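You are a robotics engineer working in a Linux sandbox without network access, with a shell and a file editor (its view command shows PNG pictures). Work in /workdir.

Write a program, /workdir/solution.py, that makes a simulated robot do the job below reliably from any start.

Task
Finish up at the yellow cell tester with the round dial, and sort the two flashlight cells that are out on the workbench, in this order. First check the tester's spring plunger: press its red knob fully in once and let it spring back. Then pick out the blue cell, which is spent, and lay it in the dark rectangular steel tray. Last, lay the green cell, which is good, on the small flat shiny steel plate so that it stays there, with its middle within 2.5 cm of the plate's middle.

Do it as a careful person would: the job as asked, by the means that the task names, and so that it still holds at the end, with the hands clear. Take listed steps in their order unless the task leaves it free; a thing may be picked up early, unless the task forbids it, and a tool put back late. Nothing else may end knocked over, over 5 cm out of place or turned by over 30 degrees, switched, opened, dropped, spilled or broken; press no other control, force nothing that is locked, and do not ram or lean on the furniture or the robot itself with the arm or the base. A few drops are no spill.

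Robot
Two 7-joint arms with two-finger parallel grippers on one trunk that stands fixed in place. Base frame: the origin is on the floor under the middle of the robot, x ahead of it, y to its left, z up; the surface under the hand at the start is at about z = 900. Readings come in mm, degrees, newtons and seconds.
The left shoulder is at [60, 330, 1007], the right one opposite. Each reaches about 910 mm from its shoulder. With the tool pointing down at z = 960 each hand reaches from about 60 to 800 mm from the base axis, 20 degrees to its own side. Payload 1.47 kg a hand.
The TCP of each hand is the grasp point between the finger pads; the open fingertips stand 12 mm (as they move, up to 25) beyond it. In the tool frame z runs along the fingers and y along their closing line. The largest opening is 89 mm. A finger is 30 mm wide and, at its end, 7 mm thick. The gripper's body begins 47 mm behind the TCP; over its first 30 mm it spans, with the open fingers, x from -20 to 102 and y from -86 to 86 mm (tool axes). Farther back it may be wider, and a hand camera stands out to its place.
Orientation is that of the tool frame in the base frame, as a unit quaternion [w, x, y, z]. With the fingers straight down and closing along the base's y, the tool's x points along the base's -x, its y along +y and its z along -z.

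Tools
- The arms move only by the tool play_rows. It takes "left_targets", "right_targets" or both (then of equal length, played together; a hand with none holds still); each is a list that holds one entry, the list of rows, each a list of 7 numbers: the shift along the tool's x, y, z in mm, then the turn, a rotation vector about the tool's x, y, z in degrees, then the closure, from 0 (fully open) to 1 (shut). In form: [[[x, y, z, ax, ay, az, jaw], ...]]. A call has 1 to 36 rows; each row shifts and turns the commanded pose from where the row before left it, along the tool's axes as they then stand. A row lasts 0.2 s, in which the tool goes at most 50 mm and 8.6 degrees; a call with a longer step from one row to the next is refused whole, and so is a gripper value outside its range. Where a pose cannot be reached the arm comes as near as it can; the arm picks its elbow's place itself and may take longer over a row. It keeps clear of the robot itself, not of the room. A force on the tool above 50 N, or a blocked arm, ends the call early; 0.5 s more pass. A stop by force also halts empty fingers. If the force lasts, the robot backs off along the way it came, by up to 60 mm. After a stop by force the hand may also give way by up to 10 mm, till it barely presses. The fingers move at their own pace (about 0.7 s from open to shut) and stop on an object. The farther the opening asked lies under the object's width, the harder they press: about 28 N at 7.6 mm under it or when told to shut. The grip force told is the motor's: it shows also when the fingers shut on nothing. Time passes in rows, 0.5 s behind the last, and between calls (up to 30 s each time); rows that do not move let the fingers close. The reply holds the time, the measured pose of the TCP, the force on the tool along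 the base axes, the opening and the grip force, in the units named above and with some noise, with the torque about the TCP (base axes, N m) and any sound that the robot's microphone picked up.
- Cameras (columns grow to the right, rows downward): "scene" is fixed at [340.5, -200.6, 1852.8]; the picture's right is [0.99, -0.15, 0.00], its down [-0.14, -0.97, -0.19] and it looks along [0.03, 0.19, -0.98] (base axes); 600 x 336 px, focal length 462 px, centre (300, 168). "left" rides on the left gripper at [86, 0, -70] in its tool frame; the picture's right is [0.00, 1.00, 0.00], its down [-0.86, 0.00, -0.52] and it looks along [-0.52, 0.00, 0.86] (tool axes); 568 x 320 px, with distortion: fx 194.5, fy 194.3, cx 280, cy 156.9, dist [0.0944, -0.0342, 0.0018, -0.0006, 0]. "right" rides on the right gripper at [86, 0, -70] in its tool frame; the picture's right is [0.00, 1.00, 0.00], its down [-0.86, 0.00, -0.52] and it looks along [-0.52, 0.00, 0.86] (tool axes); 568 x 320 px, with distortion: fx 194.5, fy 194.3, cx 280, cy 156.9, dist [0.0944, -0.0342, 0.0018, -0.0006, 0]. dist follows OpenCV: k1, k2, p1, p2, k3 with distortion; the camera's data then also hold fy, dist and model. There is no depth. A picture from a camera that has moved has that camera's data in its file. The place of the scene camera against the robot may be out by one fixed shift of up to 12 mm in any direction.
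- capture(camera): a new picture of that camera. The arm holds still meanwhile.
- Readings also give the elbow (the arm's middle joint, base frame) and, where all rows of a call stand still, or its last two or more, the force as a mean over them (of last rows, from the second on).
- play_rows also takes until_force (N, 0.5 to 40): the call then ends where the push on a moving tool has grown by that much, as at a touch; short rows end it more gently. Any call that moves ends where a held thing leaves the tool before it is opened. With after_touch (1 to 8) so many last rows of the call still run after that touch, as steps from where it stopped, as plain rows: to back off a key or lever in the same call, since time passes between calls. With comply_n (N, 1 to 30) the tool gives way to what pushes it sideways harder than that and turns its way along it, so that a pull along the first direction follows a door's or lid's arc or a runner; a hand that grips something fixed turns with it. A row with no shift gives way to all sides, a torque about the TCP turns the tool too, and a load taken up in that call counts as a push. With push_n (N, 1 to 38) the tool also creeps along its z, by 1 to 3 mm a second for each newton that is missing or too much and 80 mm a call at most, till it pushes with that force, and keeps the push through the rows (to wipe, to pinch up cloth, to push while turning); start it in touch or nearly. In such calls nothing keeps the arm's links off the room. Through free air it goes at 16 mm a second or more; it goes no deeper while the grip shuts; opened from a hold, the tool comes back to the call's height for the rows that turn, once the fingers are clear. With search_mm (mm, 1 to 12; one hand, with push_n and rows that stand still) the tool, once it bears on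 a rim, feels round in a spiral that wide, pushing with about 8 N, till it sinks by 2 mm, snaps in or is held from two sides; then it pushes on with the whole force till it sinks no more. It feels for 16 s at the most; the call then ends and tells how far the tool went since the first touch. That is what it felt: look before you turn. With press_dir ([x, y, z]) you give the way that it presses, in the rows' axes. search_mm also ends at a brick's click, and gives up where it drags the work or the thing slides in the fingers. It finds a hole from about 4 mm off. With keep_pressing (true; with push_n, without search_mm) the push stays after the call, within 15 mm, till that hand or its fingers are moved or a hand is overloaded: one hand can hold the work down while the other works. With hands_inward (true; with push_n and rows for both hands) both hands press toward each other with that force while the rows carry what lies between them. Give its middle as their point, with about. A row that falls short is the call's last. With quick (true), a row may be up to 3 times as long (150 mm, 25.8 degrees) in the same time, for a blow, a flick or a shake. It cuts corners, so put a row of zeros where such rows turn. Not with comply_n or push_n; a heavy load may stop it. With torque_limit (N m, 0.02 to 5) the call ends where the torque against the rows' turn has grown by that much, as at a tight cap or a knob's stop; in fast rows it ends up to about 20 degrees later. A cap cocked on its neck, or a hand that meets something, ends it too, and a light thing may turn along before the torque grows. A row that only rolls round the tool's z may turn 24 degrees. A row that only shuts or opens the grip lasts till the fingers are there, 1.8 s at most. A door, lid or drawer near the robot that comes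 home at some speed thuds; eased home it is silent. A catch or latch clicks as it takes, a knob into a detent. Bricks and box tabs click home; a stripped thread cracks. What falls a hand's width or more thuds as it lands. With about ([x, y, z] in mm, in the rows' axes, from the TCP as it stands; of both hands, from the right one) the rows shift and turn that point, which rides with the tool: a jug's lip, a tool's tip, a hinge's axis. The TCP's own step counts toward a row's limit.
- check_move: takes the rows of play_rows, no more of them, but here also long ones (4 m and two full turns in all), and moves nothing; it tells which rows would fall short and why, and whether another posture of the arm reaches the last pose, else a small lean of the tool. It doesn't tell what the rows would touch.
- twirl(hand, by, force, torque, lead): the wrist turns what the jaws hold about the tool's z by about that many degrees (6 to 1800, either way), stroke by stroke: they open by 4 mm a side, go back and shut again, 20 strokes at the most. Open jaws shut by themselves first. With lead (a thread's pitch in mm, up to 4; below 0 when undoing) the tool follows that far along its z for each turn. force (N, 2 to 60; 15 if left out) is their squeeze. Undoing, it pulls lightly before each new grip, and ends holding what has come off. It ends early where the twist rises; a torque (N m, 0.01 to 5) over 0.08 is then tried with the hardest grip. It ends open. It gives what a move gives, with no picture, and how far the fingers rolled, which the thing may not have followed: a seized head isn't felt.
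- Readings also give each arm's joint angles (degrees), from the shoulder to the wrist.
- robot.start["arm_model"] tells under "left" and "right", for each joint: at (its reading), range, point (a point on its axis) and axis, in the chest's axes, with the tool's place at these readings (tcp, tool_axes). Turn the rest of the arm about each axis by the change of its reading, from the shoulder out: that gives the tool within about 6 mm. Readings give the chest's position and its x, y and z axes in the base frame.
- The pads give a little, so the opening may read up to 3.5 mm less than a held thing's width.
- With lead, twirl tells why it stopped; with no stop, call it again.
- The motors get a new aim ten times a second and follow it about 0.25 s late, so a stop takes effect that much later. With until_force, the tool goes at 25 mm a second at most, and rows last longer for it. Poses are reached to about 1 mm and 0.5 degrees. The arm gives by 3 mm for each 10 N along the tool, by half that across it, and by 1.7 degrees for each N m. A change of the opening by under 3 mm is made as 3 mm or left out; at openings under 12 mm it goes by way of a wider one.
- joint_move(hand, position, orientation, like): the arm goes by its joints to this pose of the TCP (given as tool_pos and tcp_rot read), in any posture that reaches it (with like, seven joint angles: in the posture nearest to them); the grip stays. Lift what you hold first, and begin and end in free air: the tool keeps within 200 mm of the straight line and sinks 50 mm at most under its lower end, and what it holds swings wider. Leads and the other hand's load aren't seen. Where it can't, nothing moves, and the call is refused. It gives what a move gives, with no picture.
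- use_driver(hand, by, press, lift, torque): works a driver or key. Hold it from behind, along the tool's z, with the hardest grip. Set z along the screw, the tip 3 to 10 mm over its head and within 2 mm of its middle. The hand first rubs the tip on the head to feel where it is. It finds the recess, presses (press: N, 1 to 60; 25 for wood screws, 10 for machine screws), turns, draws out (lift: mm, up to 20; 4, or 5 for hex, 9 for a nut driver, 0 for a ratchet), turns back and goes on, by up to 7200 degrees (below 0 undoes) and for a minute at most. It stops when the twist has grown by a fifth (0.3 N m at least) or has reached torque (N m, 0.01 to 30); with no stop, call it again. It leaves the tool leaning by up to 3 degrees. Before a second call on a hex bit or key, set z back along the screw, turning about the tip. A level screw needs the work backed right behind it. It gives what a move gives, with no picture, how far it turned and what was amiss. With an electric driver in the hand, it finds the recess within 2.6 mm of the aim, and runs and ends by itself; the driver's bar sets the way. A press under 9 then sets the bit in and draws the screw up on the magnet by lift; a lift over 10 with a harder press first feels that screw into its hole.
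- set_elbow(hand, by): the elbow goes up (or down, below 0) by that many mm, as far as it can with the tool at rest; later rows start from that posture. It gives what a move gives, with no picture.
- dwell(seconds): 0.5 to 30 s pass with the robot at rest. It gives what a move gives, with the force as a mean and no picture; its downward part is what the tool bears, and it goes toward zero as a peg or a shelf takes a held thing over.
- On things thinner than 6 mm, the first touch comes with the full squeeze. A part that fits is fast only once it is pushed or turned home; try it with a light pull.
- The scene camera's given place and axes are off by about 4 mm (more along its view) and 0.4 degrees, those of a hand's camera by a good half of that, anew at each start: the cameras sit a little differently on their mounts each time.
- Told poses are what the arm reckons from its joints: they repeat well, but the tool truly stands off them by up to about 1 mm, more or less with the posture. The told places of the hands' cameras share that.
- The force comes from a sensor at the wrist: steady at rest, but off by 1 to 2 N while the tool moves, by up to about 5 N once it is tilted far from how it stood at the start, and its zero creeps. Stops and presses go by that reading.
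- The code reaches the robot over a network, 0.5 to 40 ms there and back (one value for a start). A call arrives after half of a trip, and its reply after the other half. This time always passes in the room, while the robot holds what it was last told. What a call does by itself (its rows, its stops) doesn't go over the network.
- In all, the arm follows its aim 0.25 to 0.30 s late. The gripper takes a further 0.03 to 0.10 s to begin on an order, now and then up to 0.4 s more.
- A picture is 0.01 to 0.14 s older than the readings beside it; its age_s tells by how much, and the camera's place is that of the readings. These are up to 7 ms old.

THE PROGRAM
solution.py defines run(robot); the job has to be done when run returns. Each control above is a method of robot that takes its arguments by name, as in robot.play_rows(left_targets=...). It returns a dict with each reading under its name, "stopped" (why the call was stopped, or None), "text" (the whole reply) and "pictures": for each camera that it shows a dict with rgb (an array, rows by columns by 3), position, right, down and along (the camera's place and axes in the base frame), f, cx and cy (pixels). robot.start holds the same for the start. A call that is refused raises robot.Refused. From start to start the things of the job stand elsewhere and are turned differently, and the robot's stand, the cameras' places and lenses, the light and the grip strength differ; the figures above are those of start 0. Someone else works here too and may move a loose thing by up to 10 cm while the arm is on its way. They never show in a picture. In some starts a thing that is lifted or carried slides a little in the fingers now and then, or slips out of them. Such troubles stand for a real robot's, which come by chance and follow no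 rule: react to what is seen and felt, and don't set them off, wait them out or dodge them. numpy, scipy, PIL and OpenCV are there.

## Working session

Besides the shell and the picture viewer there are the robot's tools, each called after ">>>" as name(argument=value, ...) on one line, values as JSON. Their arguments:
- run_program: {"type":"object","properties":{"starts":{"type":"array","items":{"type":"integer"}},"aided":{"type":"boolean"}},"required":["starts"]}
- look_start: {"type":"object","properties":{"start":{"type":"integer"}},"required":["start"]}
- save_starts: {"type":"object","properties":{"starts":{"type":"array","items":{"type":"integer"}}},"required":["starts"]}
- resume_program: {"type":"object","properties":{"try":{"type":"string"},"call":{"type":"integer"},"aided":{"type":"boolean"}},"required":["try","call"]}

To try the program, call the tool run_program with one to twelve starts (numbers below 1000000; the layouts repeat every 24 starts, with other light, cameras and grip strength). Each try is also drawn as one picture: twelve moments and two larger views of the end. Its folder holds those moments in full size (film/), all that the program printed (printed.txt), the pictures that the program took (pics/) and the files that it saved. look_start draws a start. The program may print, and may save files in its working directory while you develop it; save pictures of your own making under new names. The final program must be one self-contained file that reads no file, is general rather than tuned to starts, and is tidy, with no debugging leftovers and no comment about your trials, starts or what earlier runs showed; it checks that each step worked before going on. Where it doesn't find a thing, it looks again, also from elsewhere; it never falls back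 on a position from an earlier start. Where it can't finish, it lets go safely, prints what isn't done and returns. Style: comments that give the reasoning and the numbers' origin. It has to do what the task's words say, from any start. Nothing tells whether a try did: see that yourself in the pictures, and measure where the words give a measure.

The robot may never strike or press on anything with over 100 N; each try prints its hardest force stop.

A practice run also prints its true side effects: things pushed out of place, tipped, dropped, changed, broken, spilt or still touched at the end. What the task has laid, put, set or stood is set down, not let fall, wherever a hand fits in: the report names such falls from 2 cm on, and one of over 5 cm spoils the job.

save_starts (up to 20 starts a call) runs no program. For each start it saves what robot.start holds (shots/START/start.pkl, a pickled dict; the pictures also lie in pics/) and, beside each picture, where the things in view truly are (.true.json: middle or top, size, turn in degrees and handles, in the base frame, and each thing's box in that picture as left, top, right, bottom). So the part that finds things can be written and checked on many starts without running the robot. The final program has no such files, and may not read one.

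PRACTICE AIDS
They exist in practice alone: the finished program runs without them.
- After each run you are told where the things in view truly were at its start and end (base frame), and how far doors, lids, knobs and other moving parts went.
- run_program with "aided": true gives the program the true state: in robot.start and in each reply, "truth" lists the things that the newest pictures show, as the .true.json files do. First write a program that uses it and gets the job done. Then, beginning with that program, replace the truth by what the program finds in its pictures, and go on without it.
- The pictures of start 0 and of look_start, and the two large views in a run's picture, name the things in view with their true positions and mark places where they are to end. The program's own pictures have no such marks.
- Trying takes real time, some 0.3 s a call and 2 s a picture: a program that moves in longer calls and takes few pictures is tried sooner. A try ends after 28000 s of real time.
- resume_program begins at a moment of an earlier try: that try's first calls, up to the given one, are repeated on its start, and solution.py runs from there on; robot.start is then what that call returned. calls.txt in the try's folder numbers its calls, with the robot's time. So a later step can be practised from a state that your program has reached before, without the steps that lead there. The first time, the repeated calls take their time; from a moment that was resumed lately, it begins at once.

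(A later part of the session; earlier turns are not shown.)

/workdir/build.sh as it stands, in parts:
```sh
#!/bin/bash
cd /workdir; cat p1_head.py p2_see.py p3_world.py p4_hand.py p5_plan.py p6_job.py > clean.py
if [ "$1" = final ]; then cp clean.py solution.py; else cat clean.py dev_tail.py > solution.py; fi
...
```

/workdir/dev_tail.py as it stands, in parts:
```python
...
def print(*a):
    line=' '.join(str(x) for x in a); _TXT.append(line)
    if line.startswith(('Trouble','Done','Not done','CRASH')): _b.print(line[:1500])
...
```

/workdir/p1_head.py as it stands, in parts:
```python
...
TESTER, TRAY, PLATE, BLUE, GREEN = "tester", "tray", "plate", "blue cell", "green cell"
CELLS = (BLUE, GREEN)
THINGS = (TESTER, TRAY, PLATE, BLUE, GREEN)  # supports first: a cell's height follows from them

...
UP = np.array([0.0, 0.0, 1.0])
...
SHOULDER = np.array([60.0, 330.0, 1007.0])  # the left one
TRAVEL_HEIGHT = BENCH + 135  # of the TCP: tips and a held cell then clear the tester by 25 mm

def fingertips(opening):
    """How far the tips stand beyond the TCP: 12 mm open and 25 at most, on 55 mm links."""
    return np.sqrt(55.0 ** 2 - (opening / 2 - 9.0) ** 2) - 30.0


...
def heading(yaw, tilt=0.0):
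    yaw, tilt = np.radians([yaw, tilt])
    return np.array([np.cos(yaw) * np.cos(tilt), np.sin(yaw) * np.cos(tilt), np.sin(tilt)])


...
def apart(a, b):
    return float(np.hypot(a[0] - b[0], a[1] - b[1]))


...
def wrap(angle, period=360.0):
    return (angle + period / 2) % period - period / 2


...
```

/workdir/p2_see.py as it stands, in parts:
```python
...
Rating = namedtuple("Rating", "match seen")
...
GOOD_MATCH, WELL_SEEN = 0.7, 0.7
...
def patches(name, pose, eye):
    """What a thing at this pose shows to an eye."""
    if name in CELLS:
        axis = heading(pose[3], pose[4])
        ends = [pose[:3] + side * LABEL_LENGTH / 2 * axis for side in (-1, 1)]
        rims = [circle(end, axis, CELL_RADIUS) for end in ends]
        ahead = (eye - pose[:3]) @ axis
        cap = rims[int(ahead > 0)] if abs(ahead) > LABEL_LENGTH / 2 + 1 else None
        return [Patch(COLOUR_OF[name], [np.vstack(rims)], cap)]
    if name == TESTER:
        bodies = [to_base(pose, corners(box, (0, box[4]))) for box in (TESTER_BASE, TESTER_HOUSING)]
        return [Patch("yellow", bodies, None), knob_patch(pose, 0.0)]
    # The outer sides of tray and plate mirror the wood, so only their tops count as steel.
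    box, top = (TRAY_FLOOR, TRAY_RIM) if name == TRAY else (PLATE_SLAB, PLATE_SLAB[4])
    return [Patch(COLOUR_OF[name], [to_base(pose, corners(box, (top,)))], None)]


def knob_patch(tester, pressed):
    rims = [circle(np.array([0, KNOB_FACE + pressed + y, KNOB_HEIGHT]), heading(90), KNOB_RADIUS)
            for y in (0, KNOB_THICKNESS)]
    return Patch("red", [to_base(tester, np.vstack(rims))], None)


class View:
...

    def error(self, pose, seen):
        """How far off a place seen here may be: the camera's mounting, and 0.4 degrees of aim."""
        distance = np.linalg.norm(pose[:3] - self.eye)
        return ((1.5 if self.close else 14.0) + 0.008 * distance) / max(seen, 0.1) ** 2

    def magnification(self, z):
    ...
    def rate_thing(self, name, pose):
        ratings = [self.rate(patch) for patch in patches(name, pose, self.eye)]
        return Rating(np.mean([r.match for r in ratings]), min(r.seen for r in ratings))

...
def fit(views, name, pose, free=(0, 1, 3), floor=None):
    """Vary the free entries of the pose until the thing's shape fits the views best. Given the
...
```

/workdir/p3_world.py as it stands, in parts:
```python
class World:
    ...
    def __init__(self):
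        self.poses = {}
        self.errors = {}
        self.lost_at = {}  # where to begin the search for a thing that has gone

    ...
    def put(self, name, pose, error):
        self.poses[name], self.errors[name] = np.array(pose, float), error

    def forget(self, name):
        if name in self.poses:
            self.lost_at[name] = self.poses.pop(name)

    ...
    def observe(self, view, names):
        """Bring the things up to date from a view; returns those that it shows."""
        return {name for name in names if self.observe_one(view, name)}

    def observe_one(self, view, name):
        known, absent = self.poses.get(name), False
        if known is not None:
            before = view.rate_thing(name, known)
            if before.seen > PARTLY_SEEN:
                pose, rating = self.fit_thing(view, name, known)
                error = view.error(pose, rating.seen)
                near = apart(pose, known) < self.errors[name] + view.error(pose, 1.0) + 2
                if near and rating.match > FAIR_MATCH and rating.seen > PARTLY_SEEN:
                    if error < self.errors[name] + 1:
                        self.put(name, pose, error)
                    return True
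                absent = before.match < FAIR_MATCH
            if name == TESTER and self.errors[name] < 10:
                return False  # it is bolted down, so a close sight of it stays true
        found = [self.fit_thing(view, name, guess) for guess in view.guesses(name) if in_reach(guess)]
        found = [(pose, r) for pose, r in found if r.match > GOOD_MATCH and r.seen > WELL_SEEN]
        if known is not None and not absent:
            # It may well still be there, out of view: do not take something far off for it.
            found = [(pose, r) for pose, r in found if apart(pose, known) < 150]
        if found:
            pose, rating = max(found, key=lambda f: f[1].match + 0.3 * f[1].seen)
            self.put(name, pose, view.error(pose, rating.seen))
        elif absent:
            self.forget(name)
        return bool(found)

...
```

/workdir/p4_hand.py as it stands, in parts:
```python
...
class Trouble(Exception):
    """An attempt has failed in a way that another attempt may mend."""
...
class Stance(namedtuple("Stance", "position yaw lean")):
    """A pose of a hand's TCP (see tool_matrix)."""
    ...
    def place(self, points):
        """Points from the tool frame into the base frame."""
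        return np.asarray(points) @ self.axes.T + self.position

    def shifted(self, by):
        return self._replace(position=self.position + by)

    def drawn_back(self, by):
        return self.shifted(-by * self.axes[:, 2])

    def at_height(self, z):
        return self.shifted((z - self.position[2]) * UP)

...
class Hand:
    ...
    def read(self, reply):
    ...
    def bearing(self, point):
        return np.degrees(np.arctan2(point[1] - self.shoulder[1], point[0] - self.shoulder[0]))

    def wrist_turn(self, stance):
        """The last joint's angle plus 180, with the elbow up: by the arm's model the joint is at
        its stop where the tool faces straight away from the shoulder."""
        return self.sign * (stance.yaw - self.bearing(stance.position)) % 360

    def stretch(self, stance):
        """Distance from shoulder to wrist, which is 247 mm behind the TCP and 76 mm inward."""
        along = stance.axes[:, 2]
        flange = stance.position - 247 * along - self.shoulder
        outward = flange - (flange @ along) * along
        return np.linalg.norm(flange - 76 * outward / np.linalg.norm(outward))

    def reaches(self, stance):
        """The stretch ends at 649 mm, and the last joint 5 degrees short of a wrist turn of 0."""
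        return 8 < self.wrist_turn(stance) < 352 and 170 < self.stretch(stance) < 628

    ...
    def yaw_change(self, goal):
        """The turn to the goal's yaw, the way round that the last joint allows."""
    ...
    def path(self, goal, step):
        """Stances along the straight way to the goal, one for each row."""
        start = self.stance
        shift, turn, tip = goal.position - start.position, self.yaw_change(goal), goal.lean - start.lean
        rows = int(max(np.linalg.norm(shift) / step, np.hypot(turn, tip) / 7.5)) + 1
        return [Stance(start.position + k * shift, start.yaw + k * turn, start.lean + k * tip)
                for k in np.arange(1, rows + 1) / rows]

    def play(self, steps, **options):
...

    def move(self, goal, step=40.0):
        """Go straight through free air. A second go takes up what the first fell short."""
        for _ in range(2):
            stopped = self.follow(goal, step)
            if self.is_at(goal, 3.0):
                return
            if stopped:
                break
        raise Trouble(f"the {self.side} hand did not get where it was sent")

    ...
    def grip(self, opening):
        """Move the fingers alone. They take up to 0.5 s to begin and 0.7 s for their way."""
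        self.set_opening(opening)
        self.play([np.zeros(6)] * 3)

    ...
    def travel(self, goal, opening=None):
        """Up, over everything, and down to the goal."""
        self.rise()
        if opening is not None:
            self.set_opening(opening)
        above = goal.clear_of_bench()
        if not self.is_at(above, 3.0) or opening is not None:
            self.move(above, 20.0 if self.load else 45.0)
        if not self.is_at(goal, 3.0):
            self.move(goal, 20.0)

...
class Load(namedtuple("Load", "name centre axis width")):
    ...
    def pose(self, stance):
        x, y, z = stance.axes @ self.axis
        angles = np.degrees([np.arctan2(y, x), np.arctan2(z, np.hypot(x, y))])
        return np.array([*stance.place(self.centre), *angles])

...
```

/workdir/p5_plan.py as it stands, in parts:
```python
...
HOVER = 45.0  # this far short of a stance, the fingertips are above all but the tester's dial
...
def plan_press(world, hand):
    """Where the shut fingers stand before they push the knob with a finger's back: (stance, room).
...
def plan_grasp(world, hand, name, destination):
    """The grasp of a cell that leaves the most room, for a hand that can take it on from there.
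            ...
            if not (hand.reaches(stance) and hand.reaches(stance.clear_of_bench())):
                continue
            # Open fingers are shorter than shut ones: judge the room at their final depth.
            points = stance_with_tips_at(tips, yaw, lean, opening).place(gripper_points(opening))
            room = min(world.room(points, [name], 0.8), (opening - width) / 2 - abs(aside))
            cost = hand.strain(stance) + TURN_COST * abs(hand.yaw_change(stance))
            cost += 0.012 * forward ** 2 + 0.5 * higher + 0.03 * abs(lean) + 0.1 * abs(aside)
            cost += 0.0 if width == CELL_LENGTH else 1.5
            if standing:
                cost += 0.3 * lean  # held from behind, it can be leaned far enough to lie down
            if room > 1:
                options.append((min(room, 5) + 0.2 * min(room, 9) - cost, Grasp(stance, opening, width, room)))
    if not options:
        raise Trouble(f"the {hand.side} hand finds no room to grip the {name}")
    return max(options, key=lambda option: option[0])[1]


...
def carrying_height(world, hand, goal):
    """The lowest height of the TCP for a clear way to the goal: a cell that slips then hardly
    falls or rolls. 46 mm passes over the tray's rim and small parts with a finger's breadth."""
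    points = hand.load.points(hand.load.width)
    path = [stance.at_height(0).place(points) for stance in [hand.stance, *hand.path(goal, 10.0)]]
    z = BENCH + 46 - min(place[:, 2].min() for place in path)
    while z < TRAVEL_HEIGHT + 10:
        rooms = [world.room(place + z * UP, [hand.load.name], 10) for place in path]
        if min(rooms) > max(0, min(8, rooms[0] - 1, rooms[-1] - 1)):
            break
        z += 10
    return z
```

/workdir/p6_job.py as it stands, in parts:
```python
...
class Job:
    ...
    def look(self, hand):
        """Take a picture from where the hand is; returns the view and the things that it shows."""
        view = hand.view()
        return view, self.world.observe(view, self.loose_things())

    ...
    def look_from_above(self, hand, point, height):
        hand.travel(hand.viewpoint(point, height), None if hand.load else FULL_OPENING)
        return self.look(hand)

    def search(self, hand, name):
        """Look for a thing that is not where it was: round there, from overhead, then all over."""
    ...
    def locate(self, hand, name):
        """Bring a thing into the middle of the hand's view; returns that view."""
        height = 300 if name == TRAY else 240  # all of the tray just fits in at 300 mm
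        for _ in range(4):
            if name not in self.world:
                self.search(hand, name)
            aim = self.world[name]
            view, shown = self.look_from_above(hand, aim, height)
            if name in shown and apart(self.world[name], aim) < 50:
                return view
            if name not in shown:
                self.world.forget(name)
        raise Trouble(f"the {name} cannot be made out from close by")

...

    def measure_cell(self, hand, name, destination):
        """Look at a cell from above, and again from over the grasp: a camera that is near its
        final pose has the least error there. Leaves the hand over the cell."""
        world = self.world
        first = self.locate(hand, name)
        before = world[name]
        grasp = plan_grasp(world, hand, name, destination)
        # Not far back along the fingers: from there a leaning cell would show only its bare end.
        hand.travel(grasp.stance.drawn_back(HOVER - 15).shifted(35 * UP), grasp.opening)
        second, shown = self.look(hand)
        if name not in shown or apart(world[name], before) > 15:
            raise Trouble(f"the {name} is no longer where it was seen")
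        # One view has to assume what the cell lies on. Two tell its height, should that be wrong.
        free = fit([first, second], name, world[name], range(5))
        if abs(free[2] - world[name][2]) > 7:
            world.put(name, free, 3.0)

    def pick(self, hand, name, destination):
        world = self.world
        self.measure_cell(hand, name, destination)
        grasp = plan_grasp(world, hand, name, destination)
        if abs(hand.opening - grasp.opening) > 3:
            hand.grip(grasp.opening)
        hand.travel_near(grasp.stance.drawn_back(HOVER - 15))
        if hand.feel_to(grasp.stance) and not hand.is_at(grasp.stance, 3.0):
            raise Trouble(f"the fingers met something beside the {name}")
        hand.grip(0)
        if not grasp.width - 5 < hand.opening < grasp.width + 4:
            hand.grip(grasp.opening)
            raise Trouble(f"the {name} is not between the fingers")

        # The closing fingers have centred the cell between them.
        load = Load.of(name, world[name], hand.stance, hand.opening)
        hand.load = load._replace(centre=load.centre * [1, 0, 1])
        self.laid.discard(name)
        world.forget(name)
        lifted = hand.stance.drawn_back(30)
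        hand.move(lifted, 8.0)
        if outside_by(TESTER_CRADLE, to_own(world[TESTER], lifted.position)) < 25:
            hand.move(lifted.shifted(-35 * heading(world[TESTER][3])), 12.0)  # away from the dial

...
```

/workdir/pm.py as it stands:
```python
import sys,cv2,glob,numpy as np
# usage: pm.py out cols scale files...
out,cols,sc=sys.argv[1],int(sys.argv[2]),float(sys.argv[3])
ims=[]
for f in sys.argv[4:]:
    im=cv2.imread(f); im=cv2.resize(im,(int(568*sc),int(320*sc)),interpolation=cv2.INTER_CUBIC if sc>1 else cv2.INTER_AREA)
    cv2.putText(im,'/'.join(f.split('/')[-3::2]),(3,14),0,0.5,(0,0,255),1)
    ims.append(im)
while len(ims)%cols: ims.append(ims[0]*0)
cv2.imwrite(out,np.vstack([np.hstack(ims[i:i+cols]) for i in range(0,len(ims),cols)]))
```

>>> resume_program(try="007_start12", call=32, aided=true)

```text
start 12: the program ran to its end; ended at 53 s after 13 calls; force stops 0; side effects: test cell0 is still touched; picture: runs/009_start12/film.png
truly, at the start (base frame, mm): cell tester plunger middle [730.0, -76.0, 920.0], slid to -0.0 (shut 0.0, open 12.0); loose blue cell middle [722.0, -10.0, 928.0], turned -180.0 degrees; steel parts dish middle [537.0, -50.0, 915.0], turned 76.0 degrees; loose green cell middle [680.0, 177.0, 912.0], turned 90.0 degrees; steel plate middle [417.0, 193.0, 906.0], turned 177.0 degrees; thirteen millimetre wrench middle [430.0, -350.0, 902.0], turned 90.0 degrees; dry wheel bearing middle [550.0, -350.0, 909.0], turned 90.0 degrees
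truly, at the end (base frame, mm): cell tester plunger middle [730.0, -76.0, 920.0], slid to -0.0 (shut 0.0, open 12.0); loose blue cell middle [706.0, -11.0, 972.0], turned -179.0 degrees; steel parts dish middle [537.0, -50.0, 915.0], turned 76.0 degrees; loose green cell middle [680.0, 177.0, 912.0], turned 90.0 degrees; steel plate middle [417.0, 193.0, 906.0], turned 177.0 degrees; hub lug nut middle [850.0, 71.0, 917.0], turned 90.0 degrees; bench cabinet right first drawer middle [543.0, -190.0, 743.0], slid to 0.0 (shut 0.0, open 294.0); hub lug nut middle [1015.0, 102.0, 991.0], turned 90.0 degrees; hub lug nut middle [993.0, 169.0, 991.0], turned 90.0 degrees; idler arm bushing middle [790.0, -350.0, 928.0], slid to 0.0 (shut 0.0, open 12.0); work light switch middle [571.0, 479.0, 933.0], turned to -24.0 degrees (shut -24.0, open 24.0); work light middle [530.0, 550.0, 933.0], turned -180.0 degrees; dry wheel bearing middle [550.0, -350.0, 909.0], turned 90.0 degrees; idler arm middle [805.0, -389.0, 915.0], turned -70.0 degrees; bearing packer ram middle [1050.0, -150.0, 1056.0], slid to -0.0 (shut 0.0, open 42.0); hub dust cap middle [1050.0, 150.0, 1003.0], turned 90.0 degrees
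truly, parts that move: cell tester plunger slides from 0 (shut) to 12 (open) mm: -0 at the start, -0 to -0 on the way, -0 at the end; bench cabinet right first drawer slides from 0 (shut) to 294 (open) mm: 0 at the start, 0 to 0 on the way, 0 at the end; work light switch turns from -24 (shut) to 24 (open) degrees: -24 at the start, -24 to -24 on the way, -24 at the end; bearing packer ram slides from 0 (shut) to 42 (open) mm: -0 at the start, -0 to -0 on the way, -0 at the end; idler arm bushing slides from 0 (shut) to 12 (open) mm: 0 at the start, 0 to 0 on the way, 0 at the end
44.4 [703.6, -10.9, 946.8] [0.0, -0.2, -0.1] [0.01, 0.0, 0.01] 23.8 25.4 [([722.0, -11.0, 928.0], -179.0, 0)] None
45.1 [701.8, -11.3, 951.2] [0.3, 0.0, -1.1] [0.0, 0.03, 0.01] 23.8 24.9 [([721.0, -11.0, 932.0], -179.0, 0)] None
45.9 [701.1, -11.6, 954.3] [0.3, -0.1, -0.8] [0.02, 0.03, 0.01] 23.8 25.5 [([720.0, -11.0, 935.0], -179.0, 0)] None
46.6 [698.9, -11.6, 958.3] [0.0, -0.2, -1.1] [0.03, -0.02, 0.01] 23.8 24.9 [([718.0, -11.0, 939.0], -179.0, 0)] None
47.3 [697.8, -11.1, 962.0] [0.3, -0.3, -1.0] [0.04, 0.02, 0.02] 23.8 24.7 [([717.0, -11.0, 943.0], -179.0, 0)] None
48.0 [696.1, -11.4, 965.7] [0.3, -0.4, -1.2] [0.06, 0.02, 0.03] 23.8 24.7 [([715.0, -11.0, 946.0], -179.0, 0)] None
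48.8 [695.6, -10.5, 969.6] [0.3, -0.4, -0.9] [0.06, 0.04, 0.03] 23.8 25.1 [([714.0, -10.0, 950.0], -179.0, 0)] None
49.7 [693.9, -11.8, 972.5] [0.4, -0.1, -1.0] [0.01, 0.04, 0.01] 23.8 25.0 [([713.0, -11.0, 953.0], -179.0, 0)] None
50.4 [692.1, -11.5, 977.2] [0.1, -0.3, -1.1] [0.04, 0.0, 0.01] 23.8 24.8 [([711.0, -11.0, 958.0], -179.0, 0)] None
51.1 [690.6, -11.3, 980.9] [0.4, -0.3, -0.9] [0.04, 0.06, 0.02] 23.8 24.6 [([710.0, -11.0, 962.0], -179.0, 0)] None
51.9 [689.4, -11.1, 984.2] [0.8, -0.1, -1.2] [0.02, 0.11, 0.0] 23.8 24.8 [([708.0, -11.0, 965.0], -179.0, 0)] None
52.6 [688.7, -11.7, 988.0] [0.3, -0.2, -1.0] [0.03, 0.04, 0.01] 23.8 24.6 [([707.0, -12.0, 969.0], -179.0, 0)] None
53.3 [687.2, -12.0, 991.6] [0.3, -0.2, -1.0] [0.03, 0.03, 0.02] 23.8 25.1 [([706.0, -11.0, 972.0], -179.0, 0)] None
```

```bash
cd /workdir && cat > solution.py <<'E'
def run(robot):
    def show(r):
        b=[t for t in r.get('truth',[]) if t['name']=='loose blue cell']
        print(r['time_s'],r['right_tool_pos'],r['right_force'],r['right_gripper_width'],[(t['centre'],t['yaw'],t['tilt']) for t in b],r['stopped'])
    import time; time.sleep(0.02)
    show(robot.play_rows(right_targets=[[[0,0,-7.5,0,0,0,1]]*4+[[0,0,0,0,0,0,1]]]))
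    for i in range(3):
        show(robot.play_rows(right_targets=[[[0,0,7.5,0,0,0,1]]*3+[[0,0,0,0,0,0,1]]]))
        show(robot.play_rows(right_targets=[[[0,0,-7.5,0,0,0,1]]*3+[[0,0,0,0,0,0,1]]]))
E
```

```text
(no output)
```

>>> resume_program(try="007_start12", call=32, aided=true)

```text
start 12: the program ran to its end; ended at 54 s after 7 calls; force stops 0; side effects: test cell0 is still touched; picture: runs/010_start12/film.png
truly, at the start (base frame, mm): cell tester plunger middle [730.0, -76.0, 920.0], slid to -0.0 (shut 0.0, open 12.0); loose blue cell middle [722.0, -10.0, 928.0], turned -180.0 degrees; steel parts dish middle [537.0, -50.0, 915.0], turned 76.0 degrees; loose green cell middle [680.0, 177.0, 912.0], turned 90.0 degrees; steel plate middle [417.0, 193.0, 906.0], turned 177.0 degrees; thirteen millimetre wrench middle [430.0, -350.0, 902.0], turned 90.0 degrees; dry wheel bearing middle [550.0, -350.0, 909.0], turned 90.0 degrees
truly, at the end (base frame, mm): cell tester plunger middle [730.0, -76.0, 920.0], slid to -0.0 (shut 0.0, open 12.0); loose blue cell middle [712.0, -11.0, 956.0], turned -179.0 degrees; steel parts dish middle [537.0, -50.0, 915.0], turned 76.0 degrees; loose green cell middle [680.0, 177.0, 912.0], turned 90.0 degrees; steel plate middle [417.0, 193.0, 906.0], turned 177.0 degrees; hub lug nut middle [850.0, 71.0, 917.0], turned 90.0 degrees; bench cabinet right first drawer middle [543.0, -190.0, 743.0], slid to 0.0 (shut 0.0, open 294.0); hub lug nut middle [1015.0, 102.0, 991.0], turned 90.0 degrees; hub lug nut middle [993.0, 169.0, 991.0], turned 90.0 degrees; idler arm bushing middle [790.0, -350.0, 928.0], slid to 0.0 (shut 0.0, open 12.0); work light switch middle [571.0, 479.0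, 933.0], turned to -24.0 degrees (shut -24.0, open 24.0); work light middle [530.0, 550.0, 933.0], turned -180.0 degrees; dry wheel bearing middle [550.0, -350.0, 909.0], turned 90.0 degrees; idler arm middle [805.0, -389.0, 915.0], turned -70.0 degrees; bearing packer ram middle [1050.0, -150.0, 1056.0], slid to -0.0 (shut 0.0, open 42.0); hub dust cap middle [1050.0, 150.0, 1003.0], turned 90.0 degrees
truly, parts that move: cell tester plunger slides from 0 (shut) to 12 (open) mm: -0 at the start, -0 to -0 on the way, -0 at the end; bench cabinet right first drawer slides from 0 (shut) to 294 (open) mm: 0 at the start, 0 to 0 on the way, 0 at the end; work light switch turns from -24 (shut) to 24 (open) degrees: -24 at the start, -24 to -24 on the way, -24 at the end; bearing packer ram slides from 0 (shut) to 42 (open) mm: -0 at the start, -0 to -0 on the way, -0 at the end; idler arm bushing slides from 0 (shut) to 12 (open) mm: 0 at the start, 0 to 0 on the way, 0 at the end
45.9 [692.8, -11.4, 975.4] [0.1, -0.1, -0.9] 23.8 [([712.0, -11.0, 956.0], -179.0, 0)] None
47.3 [700.9, -11.9, 953.9] [0.1, -0.3, -0.6] 23.8 [([720.0, -11.0, 935.0], -179.0, 0)] None
48.6 [693.5, -11.6, 975.5] [0.4, -0.1, -0.9] 23.8 [([712.0, -11.0, 956.0], -179.0, 0)] None
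49.9 [700.6, -11.3, 954.3] [0.1, -0.3, -0.6] 23.8 [([720.0, -11.0, 935.0], -179.0, 0)] None
51.3 [692.7, -11.3, 975.3] [0.2, 0.0, -1.1] 23.8 [([712.0, -11.0, 956.0], -179.0, 0)] None
52.6 [701.2, -11.0, 954.3] [0.1, -0.4, -1.0] 23.8 [([720.0, -11.0, 935.0], -179.0, 0)] None
53.9 [693.6, -11.9, 975.0] [0.7, 0.0, -0.5] 23.8 [([712.0, -11.0, 956.0], -179.0, 0)] None
```

```bash
cd /workdir && python3 pm.py v/a.png 2 1.6 runs/007_start1/pics/006_right.png runs/007_start1/pics/010_right.png runs/007_start1/pics/014_right.png runs/007_start21/pics/$(ls runs/007_start21/pics | grep png | tail -2 | head -1)
```

```text
(no output)
```

View /workdir/v/a.png

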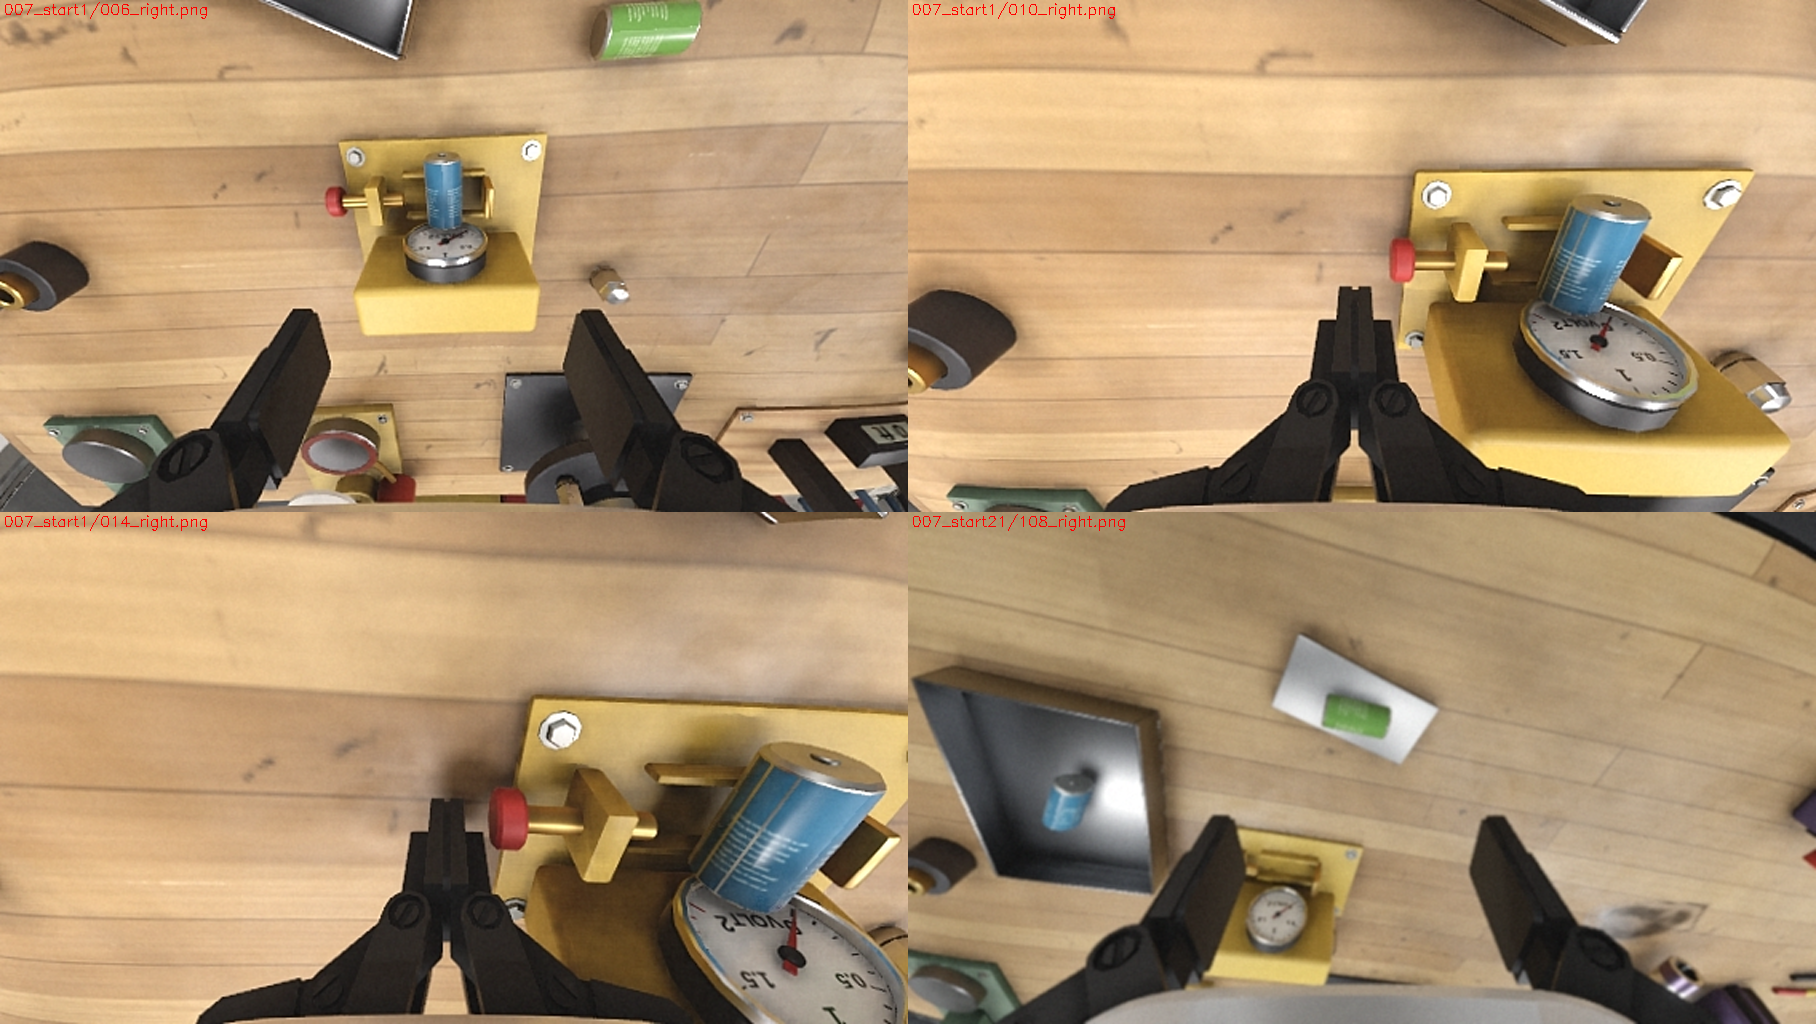

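```bash
cd /workdir && python3 - <<'E'
def sub(f,a,b,n=1):
    s=open(f).read(); assert a in s,(f,a); open(f,'w').write(s.replace(a,b,n))
sub('p1_head.py','''CELLS = (BLUE, GREEN)
''','''KNOB = "knob"  # a part of the tester, and given by the tester's pose
CELLS = (BLUE, GREEN)
''')
sub('p2_see.py','''    if name == TESTER:
        bodies =''','''    if name == KNOB:
        return [knob_patch(pose, 0.0)]
    if name == TESTER:
        bodies =''')
sub('p2_see.py','''    def error(self, pose, seen):
        """How far off a place seen here may be: the camera's mounting, and 0.4 degrees of aim."""
        distance = np.linalg.norm(pose[:3] - self.eye)
        return ((1.5 if self.close else 14.0) + 0.008 * distance) / max(seen, 0.1) ** 2
''','''    def error(self, pose, rating=Rating(1.0, 1.0)):
        """How far off a place seen here may be: the camera's mounting and 0.4 degrees of aim, and
        more where the thing is partly hidden or fits badly."""
        distance = np.linalg.norm(pose[:3] - self.eye)
        quality = max(rating.seen * min(rating.match + 0.1, 1.0), 0.1)
        return ((1.5 if self.close else 14.0) + 0.008 * distance) / quality ** 2
''')
sub('p3_world.py','''                error = view.error(pose, rating.seen)
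                near = apart(pose, known) < self.errors[name] + view.error(pose, 1.0) + 2''','''                error = view.error(pose, rating)
                near = apart(pose, known) < self.errors[name] + view.error(pose) + 2''')
sub('p3_world.py','view.error(pose, rating.seen))','view.error(pose, rating))')
sub('p3_world.py','''    def forget(self''','''    def doubt(self, name):
        """Let the next fair close view replace the pose, however well it was seen before: only
        the camera of the hand that acts shares that hand's errors."""
        if name in self:
            self.errors[name] = max(self.errors[name], 6.0)

    def forget(self''')
sub('p3_world.py','''        self.lost_at = {}''','''        self.snags = []  # grasps that failed on something the model does not hold
        self.lost_at = {}''')
sub('p4_hand.py','''        return [Stance(start.position + k * shift, start.yaw + k * turn, start.lean + k * tip)
                for k in np.arange(1, rows + 1) / rows]
''','''        return [self.drawn_in(Stance(start.position + k * shift, start.yaw + k * turn, start.lean + k * tip))
                for k in np.arange(1, rows + 1) / rows]

    def drawn_in(self, stance):
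        """A leaning hand that turns swings its wrist outward: make up for it where the arm is too short."""
        for _ in range(100):
            if self.stretch(stance) < LONGEST + 6:
                break
            stance = stance.shifted(-2 * heading(self.bearing(stance.position)))
        return stance
''')
sub('p4_hand.py','''        """The stretch ends at 649 mm, and the last joint 5 degrees short of a wrist turn of 0."""
        return 8 < self.wrist_turn(stance) < 352 and 170 < self.stretch(stance) < 628''','''        """The last joint ends 5 degrees short of a wrist turn of 0."""
        return 8 < self.wrist_turn(stance) < 352 and 170 < self.stretch(stance) < LONGEST''')
sub('p1_head.py','''TRAVEL_HEIGHT =''','''LONGEST = 626.0  # from shoulder to wrist; by its model the arm is straight at 649 mm
TRAVEL_HEIGHT =''')
sub('p4_hand.py','20.0 if self.load else 45.0','20.0 if self.load else 36.0')
sub('p4_hand.py','def move(self, goal, step=40.0):','def move(self, goal, step):')
sub('p5_plan.py','''            if standing:
                cost +=''','''            cost += sum(5.0 for snag in world.snags if abs(wrap(snag.yaw - yaw, 180)) < 25
                        and apart(snag.place([0, 0, fingertips(width)]), tips) < 9)
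            if standing:
                cost +=''')
sub('p5_plan.py','''    path = [stance.at_height(0).place(points) for stance in [hand.stance, *hand.path(goal, 10.0)]]''','''    way = hand.path(goal.at_height(hand.stance.position[2]), 10.0)
    path = [stance.at_height(0).place(points) for stance in [hand.stance, *way]]''')
sub('p6_job.py','''            aim = self.world[name]
''','''            aim = self.world[name]
            self.world.doubt(name)
''')
sub('p6_job.py','''        self.look(hand)
        stance, room = plan_press(self.world, hand)
        if room < 1.5:''','''        # From here the dial hides much of the tester, but the knob itself is in plain view.
        view, tester = hand.view(), self.world[TESTER]
        self.world.observe(view, [name for name in THINGS if name != TESTER])
        by_knob = fit([view], KNOB, tester, (0, 1))
        if view.rate_thing(KNOB, by_knob).match > GOOD_MATCH and apart(by_knob, tester) < 8:
            self.world.put(TESTER, by_knob, 3.0)
        stance, room = plan_press(self.world, hand)
        if room < 1.5:''')
s=open('p6_job.py').read()
a=s.index('    def measure_cell('); b=s.index('        if abs(hand.opening - grasp.opening) > 3:')
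s=s[:a]+'''    def aim_at_cell(self, hand, name, destination):
        """Look at a cell from above, and again from over the grasp, since a camera that is near
        its final pose has the least error there. Returns the grasp, with the hand over it."""
        world = self.world
        first = self.locate(hand, name)
        grasp = plan_grasp(world, hand, name, destination)
        for _ in range(3):
            # Not far back along the fingers: from there a leaning cell would show only its bare end.
            hand.travel(grasp.stance.drawn_back(HOVER - 15).shifted(35 * UP), grasp.opening)
            before = world[name]
            world.doubt(name)
            second, shown = self.look(hand)
            if name not in shown or apart(world[name], before) > 15:
                raise Trouble(f"the {name} is no longer where it was seen")
            # One view has to assume what the cell lies on. Two tell its height, should that be wrong.
            free = fit([first, second], name, world[name], range(5))
            if abs(free[2] - world[name][2]) > 7:
                world.put(name, free, 3.0)
            grasp = plan_grasp(world, hand, name, destination)
            if abs(hand.yaw_change(grasp.stance)) < 30:
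                break
        return grasp

    def pick(self, hand, name, destination):
        world = self.world
        grasp = self.aim_at_cell(hand, name, destination)
'''+s[b:]
s=s.replace('''            raise Trouble(f"the fingers met something beside''','''            world.snags.append(grasp.stance)
            raise Trouble(f"the fingers met something beside''')
s=s.replace('''            hand.grip(grasp.opening)
            raise Trouble(f"the {name} is not between''','''            hand.grip(grasp.opening)
            world.snags.append(grasp.stance)
            raise Trouble(f"the {name} is not between''')
open('p6_job.py','w').write(s)
E
./build.sh
```

```text
1423 solution.py
```

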